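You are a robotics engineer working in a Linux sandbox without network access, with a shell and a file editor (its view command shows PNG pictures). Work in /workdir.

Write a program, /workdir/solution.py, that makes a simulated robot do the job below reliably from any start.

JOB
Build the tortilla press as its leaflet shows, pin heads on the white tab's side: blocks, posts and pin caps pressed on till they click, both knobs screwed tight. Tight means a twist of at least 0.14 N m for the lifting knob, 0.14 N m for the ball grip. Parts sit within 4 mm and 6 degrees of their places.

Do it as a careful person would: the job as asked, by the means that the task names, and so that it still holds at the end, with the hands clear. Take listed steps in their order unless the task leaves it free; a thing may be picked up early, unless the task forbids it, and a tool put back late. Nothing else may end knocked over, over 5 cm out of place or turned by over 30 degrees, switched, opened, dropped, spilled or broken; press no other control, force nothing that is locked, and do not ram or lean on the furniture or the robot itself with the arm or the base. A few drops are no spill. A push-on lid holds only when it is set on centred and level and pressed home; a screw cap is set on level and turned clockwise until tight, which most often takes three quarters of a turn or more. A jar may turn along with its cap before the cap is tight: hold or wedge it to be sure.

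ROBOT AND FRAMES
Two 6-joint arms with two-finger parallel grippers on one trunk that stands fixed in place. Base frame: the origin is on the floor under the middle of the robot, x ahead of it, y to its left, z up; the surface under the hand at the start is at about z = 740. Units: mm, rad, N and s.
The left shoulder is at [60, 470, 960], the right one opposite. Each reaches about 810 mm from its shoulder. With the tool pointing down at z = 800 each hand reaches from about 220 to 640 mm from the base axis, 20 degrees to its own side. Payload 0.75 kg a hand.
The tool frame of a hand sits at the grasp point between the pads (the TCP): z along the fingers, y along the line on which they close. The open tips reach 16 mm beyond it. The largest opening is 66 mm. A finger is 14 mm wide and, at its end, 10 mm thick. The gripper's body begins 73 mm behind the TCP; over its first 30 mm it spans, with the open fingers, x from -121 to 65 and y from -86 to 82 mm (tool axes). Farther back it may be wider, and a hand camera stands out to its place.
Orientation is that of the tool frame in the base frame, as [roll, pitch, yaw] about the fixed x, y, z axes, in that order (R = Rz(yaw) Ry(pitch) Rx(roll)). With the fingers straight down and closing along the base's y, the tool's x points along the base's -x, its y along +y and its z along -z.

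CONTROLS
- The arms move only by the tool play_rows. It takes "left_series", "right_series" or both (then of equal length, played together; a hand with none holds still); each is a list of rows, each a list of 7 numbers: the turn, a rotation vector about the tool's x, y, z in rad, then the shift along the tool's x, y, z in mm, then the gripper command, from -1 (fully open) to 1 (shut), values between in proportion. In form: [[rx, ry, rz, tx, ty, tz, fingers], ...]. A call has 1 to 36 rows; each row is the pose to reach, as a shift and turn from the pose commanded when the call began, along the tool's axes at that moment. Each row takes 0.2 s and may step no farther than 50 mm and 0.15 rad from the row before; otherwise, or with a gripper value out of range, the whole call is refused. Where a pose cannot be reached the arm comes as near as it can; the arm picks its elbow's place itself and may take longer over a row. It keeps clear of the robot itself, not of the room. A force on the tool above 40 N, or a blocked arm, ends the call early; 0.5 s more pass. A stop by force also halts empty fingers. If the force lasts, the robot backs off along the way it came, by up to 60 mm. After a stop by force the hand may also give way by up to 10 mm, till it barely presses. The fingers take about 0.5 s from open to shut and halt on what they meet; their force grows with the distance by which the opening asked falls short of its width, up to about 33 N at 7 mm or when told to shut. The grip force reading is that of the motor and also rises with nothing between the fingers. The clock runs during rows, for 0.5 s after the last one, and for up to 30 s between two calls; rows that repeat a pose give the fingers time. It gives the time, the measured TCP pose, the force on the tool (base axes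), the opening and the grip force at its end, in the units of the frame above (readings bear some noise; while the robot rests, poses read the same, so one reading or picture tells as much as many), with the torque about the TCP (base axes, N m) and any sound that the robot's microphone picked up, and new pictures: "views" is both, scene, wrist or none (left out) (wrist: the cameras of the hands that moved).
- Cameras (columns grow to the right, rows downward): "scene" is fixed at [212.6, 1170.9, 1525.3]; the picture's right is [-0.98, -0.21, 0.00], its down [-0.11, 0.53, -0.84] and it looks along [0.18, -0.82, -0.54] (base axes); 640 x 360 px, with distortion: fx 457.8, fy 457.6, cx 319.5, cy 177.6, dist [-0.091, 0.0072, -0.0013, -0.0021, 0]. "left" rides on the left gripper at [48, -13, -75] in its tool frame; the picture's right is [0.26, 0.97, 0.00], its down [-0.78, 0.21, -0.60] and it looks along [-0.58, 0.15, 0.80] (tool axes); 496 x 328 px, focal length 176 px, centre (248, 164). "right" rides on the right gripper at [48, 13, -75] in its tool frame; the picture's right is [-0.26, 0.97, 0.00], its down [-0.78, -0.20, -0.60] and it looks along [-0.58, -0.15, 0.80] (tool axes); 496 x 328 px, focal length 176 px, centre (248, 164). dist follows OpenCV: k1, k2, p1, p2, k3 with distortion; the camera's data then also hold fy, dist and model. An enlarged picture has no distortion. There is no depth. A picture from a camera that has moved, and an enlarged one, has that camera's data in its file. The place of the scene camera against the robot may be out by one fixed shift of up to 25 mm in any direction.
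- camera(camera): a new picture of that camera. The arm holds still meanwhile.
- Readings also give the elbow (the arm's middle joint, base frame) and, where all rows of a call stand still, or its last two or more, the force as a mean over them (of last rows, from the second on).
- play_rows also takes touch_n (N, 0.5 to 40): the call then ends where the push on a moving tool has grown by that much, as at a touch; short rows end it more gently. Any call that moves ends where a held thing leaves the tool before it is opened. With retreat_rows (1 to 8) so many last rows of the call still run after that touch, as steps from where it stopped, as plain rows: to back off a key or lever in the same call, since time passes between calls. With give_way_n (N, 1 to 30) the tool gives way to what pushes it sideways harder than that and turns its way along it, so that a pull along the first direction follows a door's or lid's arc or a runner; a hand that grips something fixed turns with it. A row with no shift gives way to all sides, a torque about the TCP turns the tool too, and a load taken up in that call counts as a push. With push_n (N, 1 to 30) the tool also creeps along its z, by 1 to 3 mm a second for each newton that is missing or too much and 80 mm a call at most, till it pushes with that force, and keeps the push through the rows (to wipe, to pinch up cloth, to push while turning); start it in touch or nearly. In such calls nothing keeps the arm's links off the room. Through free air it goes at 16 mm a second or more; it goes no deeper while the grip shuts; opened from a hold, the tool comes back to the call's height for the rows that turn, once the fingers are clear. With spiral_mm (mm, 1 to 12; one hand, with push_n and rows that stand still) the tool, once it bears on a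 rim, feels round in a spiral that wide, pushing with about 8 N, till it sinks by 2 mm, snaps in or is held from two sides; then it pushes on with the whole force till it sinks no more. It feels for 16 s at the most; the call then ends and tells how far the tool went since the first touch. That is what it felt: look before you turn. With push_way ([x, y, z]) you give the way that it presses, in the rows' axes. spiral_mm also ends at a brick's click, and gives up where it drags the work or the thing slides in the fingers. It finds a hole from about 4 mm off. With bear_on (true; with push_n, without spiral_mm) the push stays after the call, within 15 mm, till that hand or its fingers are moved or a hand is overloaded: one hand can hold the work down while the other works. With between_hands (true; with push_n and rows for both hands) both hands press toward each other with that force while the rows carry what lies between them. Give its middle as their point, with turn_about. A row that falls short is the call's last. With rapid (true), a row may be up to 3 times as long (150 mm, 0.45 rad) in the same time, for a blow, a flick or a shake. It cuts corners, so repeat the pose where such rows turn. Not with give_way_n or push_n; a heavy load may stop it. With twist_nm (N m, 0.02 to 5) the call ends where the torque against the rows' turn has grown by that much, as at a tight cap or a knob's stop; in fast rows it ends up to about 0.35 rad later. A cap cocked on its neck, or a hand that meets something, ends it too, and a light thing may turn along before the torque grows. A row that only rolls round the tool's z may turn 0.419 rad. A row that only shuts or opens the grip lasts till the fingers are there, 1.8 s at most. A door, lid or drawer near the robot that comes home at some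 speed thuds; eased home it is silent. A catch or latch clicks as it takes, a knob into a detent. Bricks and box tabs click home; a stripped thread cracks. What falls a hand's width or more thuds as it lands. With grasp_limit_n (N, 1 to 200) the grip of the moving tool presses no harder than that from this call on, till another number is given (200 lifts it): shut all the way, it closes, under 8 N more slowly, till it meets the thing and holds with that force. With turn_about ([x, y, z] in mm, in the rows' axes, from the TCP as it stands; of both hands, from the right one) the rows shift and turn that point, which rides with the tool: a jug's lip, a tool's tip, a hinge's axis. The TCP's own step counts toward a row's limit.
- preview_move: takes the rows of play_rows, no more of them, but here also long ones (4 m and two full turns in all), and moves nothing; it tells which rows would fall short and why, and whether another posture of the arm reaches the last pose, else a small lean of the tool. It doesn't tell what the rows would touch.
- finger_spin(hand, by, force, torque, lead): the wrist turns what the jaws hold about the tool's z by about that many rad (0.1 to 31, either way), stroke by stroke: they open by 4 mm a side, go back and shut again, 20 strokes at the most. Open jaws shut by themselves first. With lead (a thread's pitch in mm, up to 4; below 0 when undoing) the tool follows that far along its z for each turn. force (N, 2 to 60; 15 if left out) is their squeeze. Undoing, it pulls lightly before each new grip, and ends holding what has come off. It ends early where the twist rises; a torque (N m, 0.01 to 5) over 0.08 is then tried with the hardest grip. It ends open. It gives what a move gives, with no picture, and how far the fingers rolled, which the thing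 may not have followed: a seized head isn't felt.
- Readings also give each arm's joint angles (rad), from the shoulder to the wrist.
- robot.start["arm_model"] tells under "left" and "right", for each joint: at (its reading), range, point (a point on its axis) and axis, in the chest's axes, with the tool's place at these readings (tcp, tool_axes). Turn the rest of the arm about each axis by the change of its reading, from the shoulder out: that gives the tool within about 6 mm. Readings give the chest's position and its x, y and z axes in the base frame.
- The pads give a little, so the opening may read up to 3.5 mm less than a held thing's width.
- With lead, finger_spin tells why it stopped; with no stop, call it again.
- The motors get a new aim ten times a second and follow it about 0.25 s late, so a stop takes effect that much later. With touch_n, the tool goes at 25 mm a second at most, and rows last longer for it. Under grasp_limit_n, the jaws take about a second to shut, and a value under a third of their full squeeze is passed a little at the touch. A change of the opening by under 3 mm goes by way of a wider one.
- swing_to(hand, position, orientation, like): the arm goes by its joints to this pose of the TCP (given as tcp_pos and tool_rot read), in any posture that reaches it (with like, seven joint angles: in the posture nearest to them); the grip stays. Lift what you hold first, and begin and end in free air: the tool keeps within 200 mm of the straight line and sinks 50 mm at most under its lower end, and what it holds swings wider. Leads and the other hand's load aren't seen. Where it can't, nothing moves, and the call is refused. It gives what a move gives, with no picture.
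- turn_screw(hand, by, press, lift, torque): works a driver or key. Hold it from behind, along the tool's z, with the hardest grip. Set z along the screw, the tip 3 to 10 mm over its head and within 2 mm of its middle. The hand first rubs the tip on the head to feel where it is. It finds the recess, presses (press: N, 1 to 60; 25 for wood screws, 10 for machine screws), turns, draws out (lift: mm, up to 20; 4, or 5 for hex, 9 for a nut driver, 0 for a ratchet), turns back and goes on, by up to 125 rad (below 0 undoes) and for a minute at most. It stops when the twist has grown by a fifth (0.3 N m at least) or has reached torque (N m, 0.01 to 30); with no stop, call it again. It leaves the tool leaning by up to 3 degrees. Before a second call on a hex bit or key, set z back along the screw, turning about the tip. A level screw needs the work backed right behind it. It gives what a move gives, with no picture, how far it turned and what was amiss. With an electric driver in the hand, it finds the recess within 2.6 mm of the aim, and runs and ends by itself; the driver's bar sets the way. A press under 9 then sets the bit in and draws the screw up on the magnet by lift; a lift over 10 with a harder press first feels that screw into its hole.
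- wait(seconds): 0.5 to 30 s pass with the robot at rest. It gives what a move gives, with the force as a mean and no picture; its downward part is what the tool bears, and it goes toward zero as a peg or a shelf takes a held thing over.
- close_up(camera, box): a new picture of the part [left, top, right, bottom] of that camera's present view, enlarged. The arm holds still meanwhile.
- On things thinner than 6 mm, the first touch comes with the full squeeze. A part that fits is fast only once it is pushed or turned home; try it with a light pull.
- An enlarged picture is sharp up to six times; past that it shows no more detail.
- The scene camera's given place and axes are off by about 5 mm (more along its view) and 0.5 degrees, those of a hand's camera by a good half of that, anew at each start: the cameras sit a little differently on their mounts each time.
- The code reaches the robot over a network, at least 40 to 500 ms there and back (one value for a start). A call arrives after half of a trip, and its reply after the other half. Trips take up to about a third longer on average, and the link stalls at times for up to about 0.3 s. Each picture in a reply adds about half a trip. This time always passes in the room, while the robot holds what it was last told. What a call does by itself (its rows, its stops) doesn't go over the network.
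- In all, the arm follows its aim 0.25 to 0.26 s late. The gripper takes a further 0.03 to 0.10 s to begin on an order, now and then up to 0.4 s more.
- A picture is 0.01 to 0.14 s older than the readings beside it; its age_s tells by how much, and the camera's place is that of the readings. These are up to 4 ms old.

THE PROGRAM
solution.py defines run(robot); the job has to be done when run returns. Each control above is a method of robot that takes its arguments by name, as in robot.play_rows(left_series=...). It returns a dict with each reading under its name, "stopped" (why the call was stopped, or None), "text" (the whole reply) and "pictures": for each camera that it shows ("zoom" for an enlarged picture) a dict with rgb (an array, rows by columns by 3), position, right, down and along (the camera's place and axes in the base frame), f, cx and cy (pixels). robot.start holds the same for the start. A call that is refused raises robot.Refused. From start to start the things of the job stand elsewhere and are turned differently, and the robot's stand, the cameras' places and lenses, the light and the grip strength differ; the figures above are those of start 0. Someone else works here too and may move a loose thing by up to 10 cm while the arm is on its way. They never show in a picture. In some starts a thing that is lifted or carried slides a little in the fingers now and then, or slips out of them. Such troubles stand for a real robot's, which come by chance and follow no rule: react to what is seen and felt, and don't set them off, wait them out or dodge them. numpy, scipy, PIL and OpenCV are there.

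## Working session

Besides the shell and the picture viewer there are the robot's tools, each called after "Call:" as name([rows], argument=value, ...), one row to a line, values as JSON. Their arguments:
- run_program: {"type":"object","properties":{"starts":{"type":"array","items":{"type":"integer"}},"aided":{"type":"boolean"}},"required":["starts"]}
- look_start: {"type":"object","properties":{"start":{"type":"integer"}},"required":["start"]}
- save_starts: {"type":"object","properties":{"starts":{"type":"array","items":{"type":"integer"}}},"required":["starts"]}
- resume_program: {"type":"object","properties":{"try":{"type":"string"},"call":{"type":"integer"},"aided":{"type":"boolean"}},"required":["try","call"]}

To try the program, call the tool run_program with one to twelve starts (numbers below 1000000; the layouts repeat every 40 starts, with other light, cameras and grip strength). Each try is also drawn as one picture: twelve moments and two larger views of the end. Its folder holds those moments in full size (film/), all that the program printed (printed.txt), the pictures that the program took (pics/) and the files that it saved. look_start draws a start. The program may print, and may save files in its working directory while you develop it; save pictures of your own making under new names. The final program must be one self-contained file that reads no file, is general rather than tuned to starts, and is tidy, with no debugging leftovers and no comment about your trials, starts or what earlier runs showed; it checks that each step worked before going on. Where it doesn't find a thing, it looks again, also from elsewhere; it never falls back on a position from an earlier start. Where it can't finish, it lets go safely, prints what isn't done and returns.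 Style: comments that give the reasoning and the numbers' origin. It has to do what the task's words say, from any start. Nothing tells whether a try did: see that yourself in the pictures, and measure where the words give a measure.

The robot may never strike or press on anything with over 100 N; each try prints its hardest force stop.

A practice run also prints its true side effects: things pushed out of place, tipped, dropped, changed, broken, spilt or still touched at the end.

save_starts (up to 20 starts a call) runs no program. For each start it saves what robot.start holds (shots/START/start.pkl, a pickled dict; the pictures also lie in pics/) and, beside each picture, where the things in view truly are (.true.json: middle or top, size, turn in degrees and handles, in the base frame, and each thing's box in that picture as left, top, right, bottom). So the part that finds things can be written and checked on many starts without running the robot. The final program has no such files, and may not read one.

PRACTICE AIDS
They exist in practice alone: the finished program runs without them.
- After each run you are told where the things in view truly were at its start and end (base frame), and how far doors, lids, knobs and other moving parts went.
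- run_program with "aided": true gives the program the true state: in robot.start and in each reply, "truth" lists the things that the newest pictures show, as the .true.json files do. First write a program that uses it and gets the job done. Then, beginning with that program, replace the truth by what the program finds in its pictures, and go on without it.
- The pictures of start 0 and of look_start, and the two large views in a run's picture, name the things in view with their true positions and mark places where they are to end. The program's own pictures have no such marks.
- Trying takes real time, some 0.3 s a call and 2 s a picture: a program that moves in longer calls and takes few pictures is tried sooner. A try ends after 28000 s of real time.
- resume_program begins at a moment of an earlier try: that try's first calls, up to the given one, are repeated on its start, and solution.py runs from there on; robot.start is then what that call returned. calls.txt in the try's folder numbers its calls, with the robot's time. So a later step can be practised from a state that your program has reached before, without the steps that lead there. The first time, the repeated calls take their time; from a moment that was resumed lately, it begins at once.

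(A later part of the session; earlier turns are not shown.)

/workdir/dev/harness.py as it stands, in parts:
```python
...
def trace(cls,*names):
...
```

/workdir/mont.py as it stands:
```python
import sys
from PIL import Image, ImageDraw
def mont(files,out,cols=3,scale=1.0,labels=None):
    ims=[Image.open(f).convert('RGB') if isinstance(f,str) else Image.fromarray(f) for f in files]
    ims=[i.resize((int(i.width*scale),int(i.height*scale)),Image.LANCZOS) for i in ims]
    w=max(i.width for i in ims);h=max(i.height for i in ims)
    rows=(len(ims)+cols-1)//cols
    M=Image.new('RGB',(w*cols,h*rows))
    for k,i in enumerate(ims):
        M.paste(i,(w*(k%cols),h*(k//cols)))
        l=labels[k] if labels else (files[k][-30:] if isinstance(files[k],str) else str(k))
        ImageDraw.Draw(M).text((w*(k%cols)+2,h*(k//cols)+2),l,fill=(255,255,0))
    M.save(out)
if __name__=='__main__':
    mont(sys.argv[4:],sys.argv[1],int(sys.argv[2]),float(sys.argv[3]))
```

```bash
cd /workdir && cat > tr.sh <<'E'
#!/bin/bash
# compact trace: tr.sh run first last
awk -v a=${2:-0} -v b=${3:-99999} '$1>=a && $1<=b' runs/$1/trace.txt | sed -E 's/ sd \[.*//; s/ trim \[[^]]*\]//; s/ +/ /g; s/\[ /[/g; s/ \]/]/g; s/\. / /g; s/\.\]/]/g' | cut -c1-${W:-230}
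E
chmod +x tr.sh; ./tr.sh 016_start14 | grep -v -E 'travel|fit .* ok|= |let_go|fingers|pick|fetch|line_up|enter'; echo; ./tr.sh 016_start1 125
```

```text
 9 16.2 plan block15 left width 16 0.0/0 > 0.0/0 [375.4 317.2 762.2]z[0 -0 1] True cpu 0.3
 12 25.1 close_in left [497.6 156.3 783.8]z[-0 -0 -1] True 1.9/-1.6/0.6 [1.8 -0.4 1.6] F [-0.5 -0.8 3.1]
 14 27.8 close_in left [497.7 156.2 783.8]z[-0 -0 -1] True 0.5/0.3/0.4 [-0.4 0.4 -0.3] F [1.1 -1.1 2.9]
 15 29.4 glide left [497.7 156.2 764]z[-0 -0 -1] True left [1.3 -1 0.7] F [-1 1.1 1.8] 
 17 32.5 glide left [496.3 157.2 792.4]z[-0.01 0 -1] True left [3.8 -3.2 7.7] F [4.2 -2.9 -5] 
 22 39.2 close_in left [374 316.6 799.8]z[0.01 -0.02 -1] True 1.2/-2.0/0.7 [1.2 0.3 2] F [0.3 -0.1 3]
 26 44.7 close_in left [374.1 316.5 797.6]z[0.01 -0.02 -1] True 0.9/-0.7/0.3 0.5/-0.0/0.5 [-0.1 -0.5 0] F [-0.1 0.2 2.3]
 27 46.3 glide left [374.1 316.5 788.6]z[0.01 -0.02 -1] True left [0.2 -0.2 -0.1] F [1.5 -0.1 2.7] miss [-0.2 -0.1 4.6] turn [0.1 0.1 0.5]
 29 48.0 > play_rows {} heard: snap
 29 48.0 glide left [374.1 316.5 784]z[0.01 -0.02 -1] True left [-0.1 -0.1 -1.3] F [2 -0.7 6.8] miss [-0 0.2 1.3] turn [0.3 -0.1 0.5]
 31 51.9 glide left [373.5 316.9 833.8]z[0.01 -0.02 -1] True left [-0.1 0.1 -0.8] F [-0.5 -1 -6.2] 
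 33 51.9 END block miss [-0.1 0.1 0.8] turn [0.1 -0.3 0.5] [('base', [353.0, 224.0, 756.0], -85.0, 0, [740.0, 772.0], {}), ('block', [413.0, -104.0, 753.0], -174.0, 0, [740.0, 766.0], {}), ('block', [374.0, 318.0, 775.0], -84.0, 0
 34 51.9 plan block14 right width 16 0.0/0 > 0.0/0 [288.2 -18.8 740]z[0 0 1] False cpu 0.7
 38 65.5 close_in right [413.2 -104.5 783.8]z[0 -0 -1] True 1.0/0.2/0.2 [-0.1 1 -0.2] F [0.4 0.1 3.3]
 40 68.1 close_in right [413.1 -104.6 783.8]z[0 0 -1] True 0.2/-0.0/0.3 [-0.2 0.2 0] F [-0.6 -0.8 2.3]
 41 69.8 glide right [413.1 -104.6 764]z[0 0 -1] True left [2.2 0.5 0.9] F [-1.8 -1.7 3.1] 
 43 72.8 glide right [411.6 -104.1 793.1]z[-0 -0 -1] True left [2.9 2.9 5.8] F [4.1 4.2 -6.2] 
 44 72.8 set_down right [288.2 -18.8 740]z[0 0 1]
 47 82.3 close_in right [289.6 -17.7 770.8]z[-0.01 0 -1] True 1.2/-0.6/0.4 [0.5 1.1 0.6] F [-0.3 -0.9 2.9]
 48 83.7 glide right [289.6 -17.7 761.8]z[-0.01 0 -1] True left [0.7 0.7 -1.8] F [-1.2 -4.1 7.4] 
 50 87.2 glide right [288 -17.8 818.6]z[-0.01 0 -1] True left [0.9 -0.6 2.5] F [1.5 1.9 -5.5] 
 51 87.2 plan block14 left width 16 0.0/1 > 0.0/0 [314.2 311 762.2]z[0 -0 1] True cpu 0.3
 55 99.6 close_in left [286.3 -21.6 784.2]z[0 -0 -1] True 1.7/4.3/0.6 [1.2 1.2 -4.3] F [1.2 -1.6 3.1]
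 57 102.3 close_in left [286.3 -21.6 784.2]z[0 -0 -1] True 1.0/0.6/0.3 [0.9 0.4 -0.6] F [1.8 -2.2 2.2]
 58 103.9 glide left [286.3 -21.6 764.3]z[0 -0 -1] True left [1.2 -0.3 0.1] F [-0.5 0.3 2.2] 
 60 107.0 glide left [285 -21.2 793.9]z[0 0 -1] True left [2.2 -3.8 6.4] F [2.5 -4.6 -4.2] 
 65 113.7 close_in left [314.1 309.5 800.8]z[-0 0.03 -1] True 0.4/-1.7/0.4 [-0.1 -0.4 1.7] F [1.7 -0.9 3.3]
 70 121.4 close_in left [314.1 309.8 798.7]z[-0 0 -1] True 1.9/-1.3/0.3 0.9/-1.1/0.2 0.8/0.6/0.2 [0.3 0.7 -0.6] F [0.3 -1.7 2.6]
 71 123.0 glide left [314.1 309.8 789.7]z[-0 0 -1] True left [0.3 -0.7 -0.5] F [-0.9 0 2.7] miss [0.7 0.3 5] turn [0.1 -0 0.2]
 73 124.9 > play_rows {} heard: snap
 73 124.9 glide left [314.1 309.9 785.2]z[-0 -0 -1] True left [-0.1 -0.1 -0.9] F [1.1 -0.5 4.9] miss [0.2 -0.2 0.9] turn [-0.1 -0.2 0.2]
 75 128.4 glide left [313.7 310.4 834.7]z[-0 0 -1] True left [-1.7 0.4 -2.5] F [-0.3 -0.7 -4.9] 
 77 128.4 END block miss [0.3 -0 0.4] turn [-0.1 0.2 0.3] [('base', [353.0, 224.0, 756.0], -85.0, 0, [740.0, 772.0], {}), ('block', [314.0, 313.0, 775.0], 96.0, 0, [762.0, 788.0], {}), ('block', [374.0, 318.0, 775.0], -84.0, 0, [7
 78 128.4 plan post16 left width 16 0.0/0 > 0.0/0 [380.8 133.1 761.6]z[0 -0 1] True cpu 0.5
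 81 138.6 close_in left [499.1 278 822.8]z[0 0 -1] True 0.9/2.6/0.3 [-0.3 0.9 -2.6] F [-1 0.8 2]
 83 141.2 close_in left [499 277.9 822.9]z[-0 0 -1] True 0.9/1.0/0.2 [-0.2 0.9 -1] F [0.8 -1.1 2.9]
 84 143.3 glide left [499 277.9 788]z[-0 0 -1] True left [0.5 -0.5 0.4] F [-1.3 1.2 1.7] 
 86 146.3 glide left [498.6 278.8 817.4]z[-0 0 -1] True left [-0.8 -0.7 1.2] F [1.5 -0.2 -5.2] 
 91 156.6 close_in left [381 131.2 823.6]z[-0 0.01 -1] True 0.4/1.1/0.3 [-0.4 -0.1 -1.1] F [0 0.2 2]
 94 159.8 close_in left [381 130.7 821.5]z[-0 0.01 -1] True 0.4/0.6/0.2 [0.4 0.1 -0.6] F [1.1 -0.4 1]
 95 161.4 glide left [381 130.8 812.5]z[-0 0.01 -1] True left [-0.1 0 0.8] F [-0.2 -0.3 3.2] miss [-0 -0 3.7] turn [-0.2 0.1 -0.1]
 97 163.1 > play_rows {} heard: snap
 97 163.1 glide left [381 130.8 807.9]z[-0 0.02 -1] True left [-0.3 -0.1 -1.5] F [1.5 -1.2 6.6] miss [-0 0.4 1.5] turn [0 -0.1 -0.1]
 99 166.6 glide left [380.9 130.8 857]z[-0 0.01 -1] True left [0.7 0.6 1.8] F [2.8 -1.8 -3.7] 
 101 166.6 END post miss [0 0 1.3] turn [0.2 -0.3 -0.1] [('base', [353.0, 224.0, 756.0], -85.0, 0, [740.0, 772.0], {}), ('post', [381.0, 134.0, 795.0], -85.0, 0, [762.0, 827.0], {}), ('post', [376.0, -4.0, 773.0], -84.0, 0, [740.0
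 102 166.6 plan post17 left width 40 0.1/0 > 0.0/0 [342.8 129.4 761.6]z[0 -0 1] True cpu 0.7
 105 175.2 close_in left [376 -4.2 822.8]z[-0 0 -1] True 0.4/-0.3/0.4 [0.4 -0.1 0.3] F [-2 3.3 2]
 107 177.9 close_in left [376 -4.2 822.8]z[-0 0 -1] True 0.7/-0.2/0.3 [0.7 0.1 0.2] F [1.8 -2.5 2.4]
 108 180.0 glide left [376 -4.2 788]z[-0 0 -1] True left [1.2 0.6 -0.5] F [1.1 -0.4 3.4] 
 110 183.0 glide left [374.7 -4.8 818.1]z[-0 0 -1] True left [1 -0.5 4] F [1.2 -3.1 -5.7] 
 115 189.6 close_in left [340.8 129.2 824.6]z[-0 0 -1] True 1.3/-0.9/0.3 [-1.3 0.1 0.9] F [-0.6 1.1 1.1]
 119 195.0 close_in left [340.8 129.2 822.6]z[-0 0 -1] True 0.9/0.3/0.4 0.4/0.4/0.2 [0.3 0.3 -0.4] F [1.2 -1.3 2.8]
 120 196.6 glide left [340.8 129.3 813.6]z[-0 0 -1] True left [-0.5 -0.1 -0.4] F [-2.5 2.6 3.2] miss [-0.1 0.5 4.9] turn [-0.1 0.1 -0.3]
 122 198.4 > play_rows {} heard: snap
 122 198.4 glide left [340.7 129.3 809.1]z[-0 0 -1] True left [-0.8 0.4 -1.5] F [-1.4 -0.2 4.7] miss [0.5 0.8 1.5] turn [0 -0 -0.3]
 124 201.7 glide left [341.4 129.4 859.2]z[-0 0 -1] True left [-1.2 -0.5 1] F [0.7 0 -4.7] 
 126 201.7 END post miss [-0.2 0.2 0.9] turn [0.1 -0 -0.2] [('base', [353.0, 224.0, 756.0], -85.0, 0, [740.0, 772.0], {}), ('post', [380.0, 134.0, 795.0], -85.0, 0, [762.0, 827.0], {}), ('post', [343.0, 130.0, 795.0], -85.0, 0, [7
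 127 201.7 plan disc9 left width 15 0.0/0 > 0.1/0 [352.7 223.1 759.9]z[0 -0 1] True cpu 0.3
 130 209.8 close_in left [476.5 438.6 779.6]z[-0 0 -1] True 0.8/-1.9/0.5 [0.8 -0.2 1.9] F [2.2 0.3 2.9]
 132 212.4 close_in left [476.4 438.4 779.6]z[-0 0 -1] True 0.3/-0.9/0.2 [0.1 0.3 0.9] F [-0.5 -0.8 2.4]
 133 214.1 glide left [476.4 438.4 762.6]z[-0 0 -1] True left [0.3 -0.2 -0.4] F [0.9 -0.3 3.1] 
 135 217.2 glide left [476.4 438.9 792.5]z[-0 0 -1] True left [4.1 -1 3.3] F [1.5 -1 -6.1] 
 140 224.8 close_in left [263.3 214.8 788.1]z[0 0.01 -1] True 0.2/0.6/0.3 [0.1 0.2 -0.6] F [-0.3 -0.2 1.9]
 145 230.4 close_in left [263.4 214.8 786.2]z[0 0 -1] True 1.2/0.4/0.3 0.5/0.7/0.2 [0.3 0.4 -0.7] F [0.2 0.1 1.7]
 146 231.8 glide left [263.4 214.8 780.2]z[0 0 -1] True left [1.1 -0.5 -1] F [-1 2.4 6.9] miss [-0.4 -1.1 -0.1] turn [-0.1 0 -0.2]
 148 233.5 glide left [263.4 214.9 780.3]z[0 0 -1] True left [1.1 -0.3 -0.9] F [0 0.5 8.4] miss [-0.3 -1.1 -0] turn [0 0.1 -0.1]
 149 233.5 miss [-0.4 -1.4 -0.4] turn [0.1 0.1 -0]
 151 237.4 glide left [262.2 215.4 830.6]z[-0 0.01 -1] True left [-0 0.9 -0.4] F [0.9 0.1 -6.3] 
 153 237.4 END disc miss [-0.1 -2.1 -0.6] turn [-0 -0.1 -0.8] [('base', [353.0, 224.0, 756.0], -85.0, 0, [740.0, 772.0], {}), ('disc', [334.0, 222.0, 770.0], -85.0, 0, [759.0, 781.0], {})]
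 154 237.4 plan plate10 left width 30 0.0/0 > 0.0/0 [352.8 222.4 763.9]z[-0 -0 1] True cpu 0.2
 157 244.1 close_in left [372.6 452.4 796.1]z[-0 0 -1] True 0.8/-0.7/0.4 [0.4 -0.7 0.7] F [0.9 -1.1 3.6]
 159 246.9 close_in left [372.6 452.4 796.1]z[-0 0 -1] True 0.3/-1.1/0.2 [-0.3 -0.1 1.1] F [0.3 0.2 2.4]
 160 248.5 glide left [372.6 452.4 778.7]z[-0 0 -1] True left [0.7 -0.8 0.6] F [1.1 0.6 3] 
 162 251.6 glide left [372.1 453.2 808.1]z[-0 0 -1] True left [-2.3 -0.1 -2] F [1.3 0.4 -9.4] 
 167 258.4 > play_rows {} heard: pop
 167 258.4 close_in left [352.4 226.8 831]z[0 0 -1] True 0.4/2.2/0.3 [-0.3 -0.1 -2.2] F [-3.7 3.2 -0.9]
 172 264.1 close_in left [352.5 226.8 829]z[0 0 -1] True 2.0/1.8/0.6 0.5/0.4/0.2 [-0.4 -0.3 -0.4] F [0.8 -0.9 0.4]
 173 265.9 glide left [352.5 226.9 816]z[0 0 -1] True left [0.6 -0.4 0.5] F [-0.3 0.7 -0.1] miss [-0.4 -0.7 13.5] turn [-0.2 0 -0]
 175 268.2 glide left [352.6 226.8 800.6]z[-0 0.01 -1] True left [0.5 -0.7 -1.2] F [-1 1.6 4.2] miss [-0.8 -0.2 0.4] turn [-0 0.1 -0.2]
 176 268.2 miss [-1.3 -0.9 0.4] turn [-0.1 0.7 -0.1]
 178 272.2 glide left [351.7 227.6 850.9]z[-0 0.02 -1] True left [0.4 -0.2 2.4] F [0.4 0.3 -5.4] 
 180 272.2 END plate miss [-1.1 -1.1 -1.6] turn [-0.2 0.3 -0.1] [('base', [353.0, 224.0, 756.0], -85.0, 0, [740.0, 772.0], {}), ('plate', [350.0, 241.0, 783.0], -85.0, 0, [764.0, 802.0], {})]

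 125 215.1 close_in right [416.5 11.6 822.9]z[0 0.2 -0.98] True 1.0/-1.7/0.4 0.7/-2.1/0.2 2.8/-2.5/0.4 0.3/-0.7/0.2 [-0.3 0.1 0.7] F [-3.8 -5.2 2]
 126 216.7 glide right [416.5 11.6 813.9]z[0 0.2 -0.98] True left [-1.3 -1.6 -6] F [2.9 3.3 7] miss [2 -1.4 10.6] turn [-0.2 -0.5 0.2]
 127 218.1 glide right [416.5 11.6 812.9]z[0 0.2 -0.98] True left [-1.4 -1.8 -6.9] F [3.6 3.8 8.2] miss [2.2 -1.5 10.5] turn [-0.2 -0.5 0.2]
 128 218.1 fit post ok sup 0.86 sur 0.1 n 151 d [-0 0 0.1] [0 0 -0]
 129 219.7 glide right [416.5 11.6 824.8]z[0 0.2 -0.98] True left [0.5 -0.2 4.3] F [5.7 7.6 -4.3] miss [0.2 0.6 11.2] turn [0.1 -0 0.3]
 132 226.2 close_in right [416.5 11.6 822.8]z[0 0.2 -0.98] True 1.9/-1.6/0.5 2.9/2.2/0.7 0.7/-1.9/0.1 [0.4 0.6 1.9] F [4.1 5.3 0.9]
 133 227.5 glide right [416.5 11.6 813.8]z[0 0.2 -0.98] True left [-0.4 -1 -6.3] F [-0.4 -0.9 4.5] miss [1.4 -0.6 10.9] turn [-0.3 -0.5 0.1]
 134 228.9 glide right [416.5 11.6 812.8]z[0 0.2 -0.98] True left [-0.5 -1 -7.3] F [-3.7 -4.1 4.5] miss [1.5 -0.7 10.9] turn [-0.3 -0.5 0.1]
 135 228.9 fit post ok sup 0.89 sur 0.1 n 150 d [-0 -0 0] [0 0.1 0]
 136 230.6 glide right [416.5 11.6 824.8]z[0 0.2 -0.98] True left [1.5 0.7 2.7] F [5.3 7.1 -4.8] miss [-0.8 1.9 12.8] turn [0.4 0.2 0.4]
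 140 239.4 close_in right [415 11.6 822.8]z[0 0.2 -0.98] True 1.6/3.3/0.5 1.3/2.1/0.1 1.1/-1.2/0.3 1.8/-2.3/0.3 [0.6 1.7 2.3] F [-2 -1.7 1]
 141 240.7 glide right [415 11.6 813.8]z[0 0.2 -0.98] True left [-0.9 -4.1 -6.5] F [-0.3 -0.2 3] miss [4.8 0.2 11.1] turn [-0.5 -0.9 0.3]
 142 242.3 glide right [415 11.6 812.8]z[0 0.2 -0.98] True left [-0.6 -4.1 -7.6] F [9 10.7 0.7] miss [5 0.5 11.2] turn [-0.5 -1.1 0.5]
 143 242.3 fit post ok sup 0.85 sur 0.3 n 150 d [0 -0 -0] [-0.1 -0.1 -0]
 144 244.0 glide right [415 11.7 824.8]z[0 0.2 -0.98] True left [3.5 1.2 4] F [-1 -0.5 -4.9] miss [-1.6 5.5 11.5] turn [0.6 0.4 0.5]
 146 248.3 close_in right [418 11.6 822.8]z[0 0.2 -0.98] True 0.9/0.7/0.3 0.7/0.3/0.3 [-0.7 0.1 -0.3] F [2.6 2.6 1.5]
 147 249.9 glide right [418 11.6 813.8]z[0 0.2 -0.98] True left [-1 -1 -6.2] F [-5.2 -7.8 5.5] miss [1.5 -2.9 10.7] turn [-0.5 -0.5 0.2]
 148 251.2 glide right [418 11.6 812.8]z[0 0.2 -0.98] True left [-1.3 -1.1 -7.2] F [-7 -9.3 5.4] miss [1.6 -3 10.7] turn [-0.3 -0.6 0.1]
 149 251.2 fit post ok sup 0.84 sur 0.3 n 150 d [-0.1 0 0] [0 0.1 -0]
 150 252.8 glide right [418.1 11.6 824.8]z[0 0.2 -0.98] True left [2.3 1.4 3.3] F [-1.2 -2.3 -4.9] miss [-1.9 1.2 12.2] turn [0.5 0.5 0.3]
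 151 255.0 close_in right [416.6 13.2 822.8]z[0 0.2 -0.98] True 0.5/0.5/0.1 [0.2 -0.4 -0.5] F [3.2 2.4 1.5]
 152 256.6 glide right [416.6 13.2 813.8]z[0 0.2 -0.98] True left [-0.1 -1.3 -6.2] F [-3.2 -4.5 7.8] miss [3.1 -0.2 10.7] turn [-0.1 -0.3 0.1]
 153 257.9 glide right [416.6 13.2 812.8]z[0 0.2 -0.98] True left [-0.6 -2 -7.3] F [1.1 1 8.2] miss [4 -0.7 10.8] turn [-0.2 -0.6 0]
 154 257.9 fit post ok sup 0.84 sur 0.2 n 151 d [-0 0 0] [0 0 0]
 155 259.6 glide right [416.6 13.2 824.8]z[0 0.2 -0.98] True left [0.9 0 4.2] F [5.7 6.1 -3.7] miss [1.4 1 11.3] turn [0.2 0.1 0.2]
 159 268.3 close_in right [416.5 10.2 822.8]z[0 0.2 -0.98] True 2.2/-2.4/0.5 1.0/1.5/0.4 1.1/1.3/0.3 0.9/-0.1/0.3 [-0 -0.9 0.1] F [3.1 3 2.1]
 160 269.8 glide right [416.5 10.2 813.8]z[0 0.2 -0.98] True left [0.1 -0.4 -0.2] F [-8.4 -10.6 1.3] miss [-1.2 0.1 4.7] turn [0 0.1 0.1]
 161 269.8 fit post ok sup 0.88 sur 0.2 n 151 d [0 -0 0] [-0 -0 -0]
 162 271.6 glide right [416.5 10.2 809.2]z[0 0.2 -0.98] True left [-0.2 -0.2 -2.5] F [-1.1 -2.4 2.8] miss [-1.3 -0.3 2.5] turn [-0.1 0 0.1]
 163 272.8 glide right [416.5 10.2 807.2]z[0 0.2 -0.98] True left [-0.2 -0.3 -4.1] F [-5.8 -8 3.9] miss [-1.2 -0.3 2.1] turn [-0.1 0 0.2]
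 164 274.1 glide right [416.5 10.2 805.2]z[0 0.2 -0.98] True left [-0.5 -1.2 -6] F [-0.1 -0.6 7.1] miss [-0.1 -0.6 2] turn [-0.2 -0.2 0.2]
 165 275.7 > play_rows {} heard: snap
 165 275.7 glide right [416.5 10.2 802.2]z[0 0.2 -0.98] True left [-0.9 -1 -7.9] F [-1.5 -3.6 8.6] miss [-0.3 -1 0.9] turn [-0.2 -0.2 0.3]
 165 275.7 let_go right base8
 166 276.9 fingers right 23.5 gap 23.7
 166 276.9 = post16
 167 279.0 glide right [416.7 11.2 856.9]z[0.01 0.2 -0.98] True left [1.6 0.6 5.6] F [2 1.4 -4.8] 
 168 279.0 fit base ok sup 0.90 sur 0.7 n 263 d [0 0.1 0.4] [0.1 0.2 0.1]
 169 279.0 fit post ok sup 0.92 sur 0.6 n 164 d [-0.2 0.8 0] [0.1 0.2 0.1]
 169 279.0 END post miss [-0.4 -0.2 0.8] turn [-0.1 0.1 0.4] [('base', [401.0, 105.0, 756.0], -91.0, 0, [740.0, 772.0], {}), ('post', [418.0, 13.0, 795.0], 89.0, 0, [762.0, 827.0], {}), ('post', [310.0, -58.0, 748.0], 16.0, 90, [7
 170 279.0 == checkpoint 170 done 3
 170 279.0 fetch post17 base8 [92 -19 20]z[0 0 1]
 170 279.0 plan post17 right width 40 0.0/12 > 0.0/12 [378.6 14.3 761.7]z[-0 -0 1] True cpu 0.5
 170 279.0 pick post17 Hold
 170 279.0 travel right [319.4 -90 844.1]z[0.06 -0.2 -0.98]
 172 286.6 fit post FAIL sup 0.06 sur 2.3 n 247 d [-1.8 5.2 -0.5] [0.3 -0.1 -0.3]
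 172 286.6 !! Trouble('the post is not where it was')
 172 286.6 !! Trouble('the post is not where it was')
```

View /workdir/runs/016_start1/film.png

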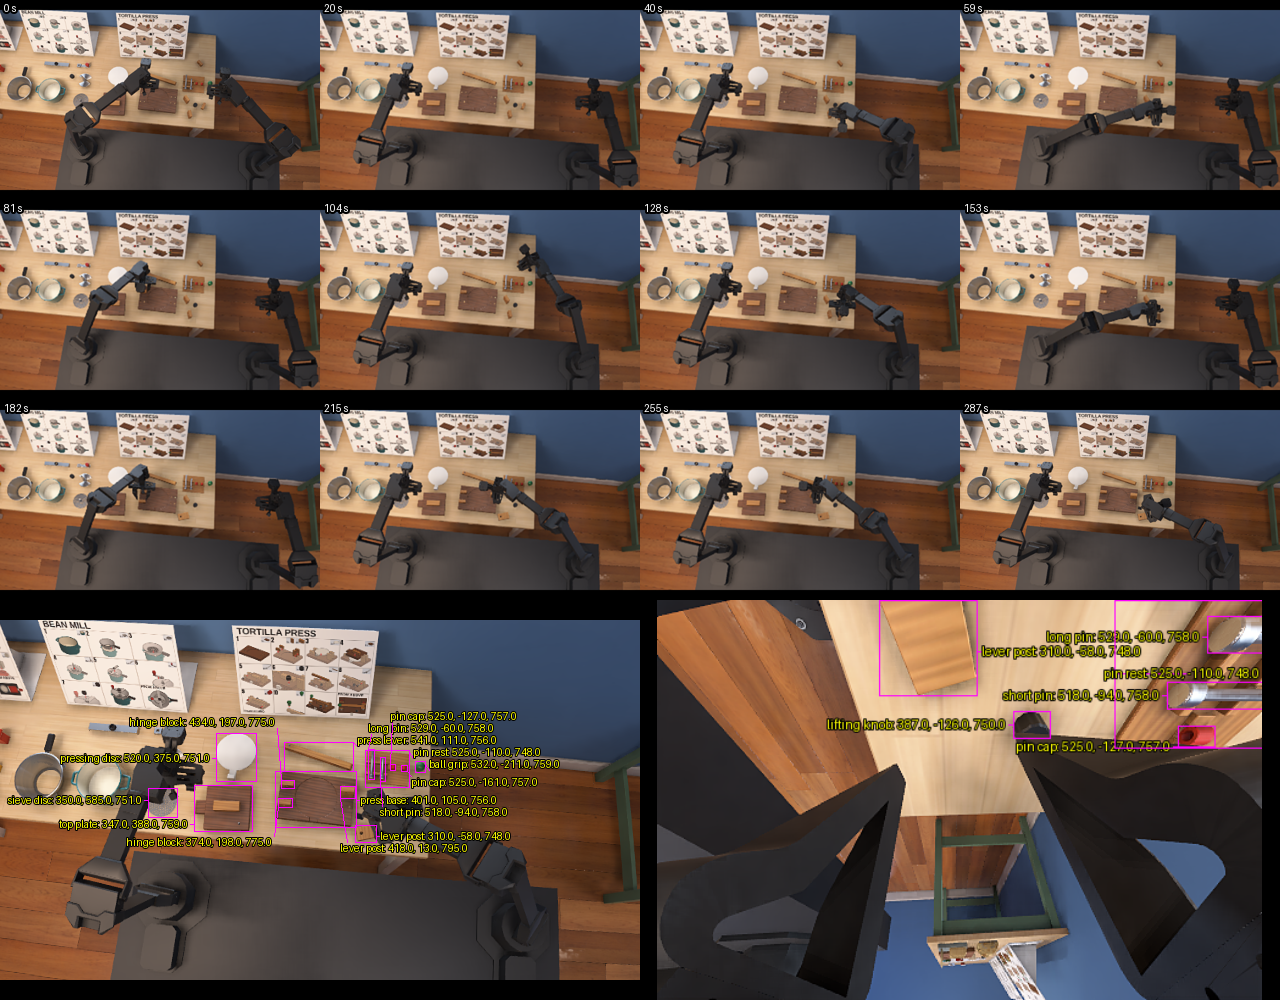

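```bash
cd /workdir && ./tr.sh 016_start1 56 82; ls runs/016_start1/film; ./tr.sh 016_start14 162 168; ./tr.sh 016_start18 | grep -v -E 'travel|fit .* ok|= |let_go|fingers|pick|fetch|line_up|enter|glide' | cut -c1-170; python3 mont.py v/a.png 4 0.95 runs/016_start1/ov/00{6,7}[0-9]*.jpg runs/016_start14/ov/01{56,63,65,66,68,69,74,79,80,81}*.jpg runs/016_start18/ov/0161*
```

```text
 57 101.2 fit block ok sup 0.87 sur 1.8 n 161 d [2.9 1.3 -2.5] [-0.1 -0.4 -0.3]
 59 105.9 close_in right [664.6 -149.4 781]z[0.4 0.39 -0.83] True 3.1/8.0/1.0 0.8/-0.7/0.4 [0.8 -0.1 0.7] F [-13.3 -6.1 3.5]
 60 105.9 fit block ok sup 0.84 sur 3.0 n 156 d [1.8 0.3 1.2] [0.1 -0.2 0.2]
 65 117.0 close_in right [663.9 -149.9 781.1]z[0.4 0.38 -0.83] True 1.4/1.3/0.2 2.3/-4.7/0.6 1.0/-3.4/0.3 1.8/3.5/0.3 1.1/0.4/0.2 [0.4 -1 -0.4] F [-5.4 -2.5 1.6]
 66 118.6 glide right [663.9 -149.9 765.2]z[0.4 0.38 -0.83] True left [0.6 -0.5 -1.2] F [-11.1 -5.7 3.2] 
 67 119.7 fingers right 0 gap 15.3
 68 121.5 glide right [663.4 -149.5 795.9]z[0.4 0.39 -0.83] True left [0.2 -0.3 3] F [16.6 6.9 -6.2] 
 69 121.5 fit block ok sup 0.83 sur 1.0 n 110 d [0.8 -0.1 0.4] [0.2 -0.1 -0.2]
 69 121.5 = [-2.8 0.7 -0.4]z[-0.56 0 -0.83]
 69 121.5 set_down right [310.2 -150.8 740]z[0 0 1]
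 69 121.5 travel right [315.1 -150.7 790.5]z[-0.56 -0 -0.83]
 71 128.3 fit block ok sup 0.77 sur 0.6 n 109 d [0.2 0 0.1] [-0 -0 -0.2]
 72 130.8 close_in right [314.8 -150.7 773.4]z[-0.56 -0.01 -0.83] True 1.3/0.2/0.3 [0.9 0.9 -0.2] F [-3.9 -2.3 1.9]
 73 132.2 glide right [314.8 -150.7 764.4]z[-0.56 -0.01 -0.83] True left [0.3 -0.4 -2.3] F [-8.4 -8.1 10.4] 
 73 132.2 let_go right room=10
 74 133.3 fingers right 27.3 gap 27.5
 74 133.3 = block14
 75 135.5 glide right [315 -149.3 819.2]z[-0.56 0 -0.83] True left [1.1 -0.2 1.8] F [3 1.9 -4.9] 
 76 135.5 fit block ok sup 0.78 sur 1.0 n 176 d [-1 0.3 -0.6] [0.7 0.1 0.3]
 76 135.5 plan block14 left width 40 0.8/33 > 0.3/34 [371.5 199.2 762]z[0 -0 1] True cpu 0.6
 76 135.5 pick block14 Hold
 76 135.5 travel right [330 -440 1010]z[0 0 -1]
 77 142.8 travel left [309.2 -144.9 821.1]z[-0 -0.55 -0.84]
 79 147.6 fit block ok sup 0.73 sur 1.0 n 129 d [-1 -0.7 -1] [-0 0.2 0]
 80 150.1 close_in left [308.9 -145.2 781.8]z[-0 -0.55 -0.84] True 1.6/2.3/0.3 [-0.2 1.6 -2.3] F [-4.9 8.9 2.8]
 81 150.1 fit block ok sup 0.87 sur 1.8 n 130 d [-0.3 -0.9 0.3] [0.3 -0.1 0]
 82 152.5 close_in left [308.9 -145.5 781.9]z[-0 -0.55 -0.84] True 1.1/2.1/0.3 [0.4 1 -2.1] F [-3.3 6.8 2.2]
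00_0s.png
01_20s.png
02_40s.png
03_59s.png
04_81s.png
05_104s.png
06_128s.png
07_153s.png
08_182s.png
09_215s.png
10_255s.png
11_287s.png
 162 251.6 glide left [372.1 453.2 808.1]z[-0 0 -1] True left [-2.3 -0.1 -2] F [1.3 0.4 -9.4] 
 163 251.6 fit plate ok sup 0.75 sur 0.4 n 289 d [0 0 0.3] [0 -0 -0.1]
 163 251.6 = [-4.4 1.4 7.3]z[0 -0.01 -1]
 163 251.6 = (left [0.5 0 22]z[-0 -0 1])
 163 251.6 line_up Fitting
 163 251.6 travel left [352.4 226.8 857]z[0 0 -1]
 165 255.4 fit base ok sup 0.88 sur 0.1 n 12 d [-0 0.1 0] [0 0 -0]
 166 255.4 fit plate ok sup 0.79 sur 0.7 n 294 d [-0.1 -0.1 0.1] [-0.1 0.1 -0]
 167 258.4 > play_rows {} heard: pop
 167 258.4 close_in left [352.4 226.8 831]z[0 0 -1] True 0.4/2.2/0.3 [-0.3 -0.1 -2.2] F [-3.7 3.2 -0.9]
 168 258.4 fit base ok sup 0.93 sur 0.0 n 14 d [-0 0 0] [0 0 -0]
 9 16.9 plan block14 left width 40 0.0/0 > 0.0/0 [450.2 368.8 762]z[-0 0 1] True cpu 0.4
 13 26.2 close_in left [354.5 109.5 783.8]z[0 -0 -1] True 5.1/-4.7/0.5 1.8/0.6/0.3 [-1 1.5 -0.6] F [1.5 -0.9 2.7]
 16 31.7 close_in left [354.5 109.5 783.8]z[0 -0 -1] True 1.4/0.8/0.2 0.3/0.2/0.2 [0.2 0.2 -0.2] F [0.9 -0.7 2.6]
 25 47.4 close_in left [449.1 369.4 802.1]z[0.03 0 -1] True 3.0/-0.5/0.4 1.8/0.7/0.1 [-0.4 1.8 -0.6] F [0.9 -0.6 2.3]
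 30 56.0 close_in left [449.1 369.4 799.9]z[0.04 0 -1] True 2.1/-1.7/0.4 1.2/-0.3/0.2 0.4/1.4/0.3 [0.2 -0.3 -1.4] F [0.4 0.2 3.1]
 34 61.3 > play_rows {} heard: snap
 38 65.9 END block miss [0.1 -0 0.3] turn [-0.7 -0.1 0] [('base', [421.0, 276.0, 756.0], -90.0, 0, [740.0, 772.0], {}), ('block', [450.0, 368.0, 775.0], 90.0, 0, [762.0, 
 39 65.9 plan block15 left width 16 0.0/0 > 0.0/0 [389.6 369.2 762.3]z[0 -0 1] True cpu 0.2
 42 73.9 close_in left [416.5 73.2 783.7]z[-0 0 -1] True 1.3/1.4/0.3 [0.8 1.1 -1.4] F [-0.9 2.5 3.5]
 47 84.3 close_in left [416.4 73.1 783.7]z[-0 0 -1] True 1.3/1.3/0.2 1.2/-1.1/0.2 1.6/-3.3/0.3 0.5/0.8/0.1 [-0.5 -0 -0.8] F [-3.8 3.6 1.8]
 55 97.2 close_in left [389.5 367.9 803.3]z[-0.01 -0.01 -1] True 0.9/-0.2/0.5 [-0.4 -0.9 0.2] F [1.3 -0.9 3.8]
 58 100.9 close_in left [389.5 367.8 801.3]z[-0.01 -0 -1] True 0.7/0.4/0.2 [-0.4 -0.6 -0.4] F [1.3 -0.5 2.4]
 61 104.7 > play_rows {} heard: snap
 65 109.2 END block miss [-0.3 -0.2 0] turn [0.1 0.1 0.3] [('base', [421.0, 276.0, 756.0], -90.0, 0, [740.0, 772.0], {}), ('block', [450.0, 368.0, 775.0], 90.0, 0, [762.0
 66 109.2 plan post16 left width 40 1.0/34 > 0.4/34 [440.5 185 762.1]z[0 -0 1] True cpu 0.3
 69 118.6 close_in left [638.3 150.9 820]z[0.54 0.15 -0.83] True 1.6/4.1/0.9 [-0.5 1.5 -4.1] F [1.5 -1.1 3]
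 73 126.5 close_in left [638.3 151.1 820]z[0.54 0.15 -0.83] True 1.6/-2.1/0.2 0.8/-4.1/0.3 0.1/-0.5/0.4 [0.1 0 0.5] F [-13.7 10.4 1.4]
 81 139.3 close_in left [434.8 184.3 830.7]z[0.55 0 -0.83] True 2.8/2.9/0.6 [-2.5 1.2 -2.9] F [1 -0.5 2.6]
 86 147.7 close_in left [435 184.2 828.6]z[0.55 0 -0.84] True 0.9/-0.4/0.1 0.8/0.7/0.5 0.3/0.8/0.3 [0.2 -0.2 -0.8] F [-0.2 -1 3]
 89 151.6 > play_rows {} heard: snap
 93 156.2 END post miss [0.1 0.9 0.9] turn [-0.2 0.1 0] [('base', [421.0, 276.0, 756.0], -89.0, 0, [740.0, 772.0], {}), ('post', [441.0, 184.0, 795.0], 91.0, 0, [762.0, 8
 94 156.2 plan post17 left width 16 0.3/24 > 0.3/24 [402.2 183.8 762]z[0 -0 1] True cpu 0.3
 97 166.6 close_in left [426.1 -34.7 821.4]z[0.13 -0.38 -0.91] True 0.5/-0.6/0.5 [0.3 0.4 0.6] F [1.3 -1.5 3.6]
 99 169.7 close_in left [426 -34.6 821.5]z[0.14 -0.38 -0.91] True 0.5/-1.7/0.2 [0.4 0.2 1.7] F [2.1 -2.9 3.1]
 107 182.8 close_in left [402.5 188.1 842.5]z[-0.02 -0.4 -0.91] True 1.5/1.0/0.7 [-0.2 1.5 -1] F [1.2 -0.2 2.6]
 111 189.0 close_in left [402.4 188 840.5]z[-0.02 -0.4 -0.92] True 1.1/-0.2/0.1 0.7/-0.7/0.2 [-0.5 0.4 0.7] F [0.1 -0.2 3]
 115 194.3 > play_rows {} heard: snap
 119 198.9 END post miss [0 0.4 0.9] turn [0.3 0.3 -0.4] [('base', [421.0, 276.0, 756.0], -89.0, 0, [740.0, 772.0], {}), ('post', [441.0, 184.0, 795.0], 91.0, 0, [762.0, 
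 120 198.9 plan disc9 left width 15 0.1/12 > 0.1/12 [419.9 276 760.2]z[0 -0 1] True cpu 0.3
 123 208.2 close_in left [651.8 608.8 779.1]z[0.21 -0 -0.98] True 0.4/4.0/0.2 [0.4 -0.1 -4] F [-1.8 -0.7 3.5]
 127 216.0 close_in left [651.8 609 779]z[0.21 -0 -0.98] True 2.8/-2.9/0.5 1.3/1.3/0.4 1.0/-2.0/0.2 [0.9 0.5 2] F [0.4 0.4 1.1]
 135 231.2 close_in left [330.1 270.1 790.9]z[-0.03 0.25 -0.97] True 1.5/-0.4/0.5 [-0.2 1.5 0.4] F [-0.7 0.8 1.8]
 136 231.2 fit base FAIL sup 0.54 sur 0.6 n 89 d [-0.1 0.3 -0] [-0 0 0]
 139 235.5 close_in left [330.1 270 789.1]z[-0.03 0.25 -0.97] True 0.6/-0.5/0.2 [-0.5 -0.3 0.5] F [-1.5 1.2 1.6]
 144 240.7 miss [-0.4 -0.1 -2.2] turn [0.2 1.2 0.1]
 148 245.2 END disc miss [-1.1 -1.6 -1.2] turn [0.4 -0 1.2] [('base', [421.0, 276.0, 756.0], -89.0, 0, [740.0, 772.0], {}), ('disc', [403.0, 276.0, 770.0], -88.0, 0, [759
 149 245.2 plan plate10 left width 30 0.0/0 > 0.0/0 [419.3 275.6 764.2]z[0 -0 1] True cpu 0.3
 152 253.3 close_in left [427.8 533.5 796.1]z[0 0 -1] True 1.6/-0.4/0.4 [-1.5 -0.5 0.4] F [1.9 -1.5 2.9]
 155 258.8 close_in left [427.7 533.6 796]z[0 0 -1] True 1.4/0.3/0.2 0.3/0.0/0.2 [-0.2 0.2 -0] F [0.1 -0.5 2.5]
 161 271.7 fit base FAIL sup 0.00 sur 0.0 n 2 d [0 0 0] [0 0 0]
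 161 271.7 !! Trouble('the base is not where it was')
```

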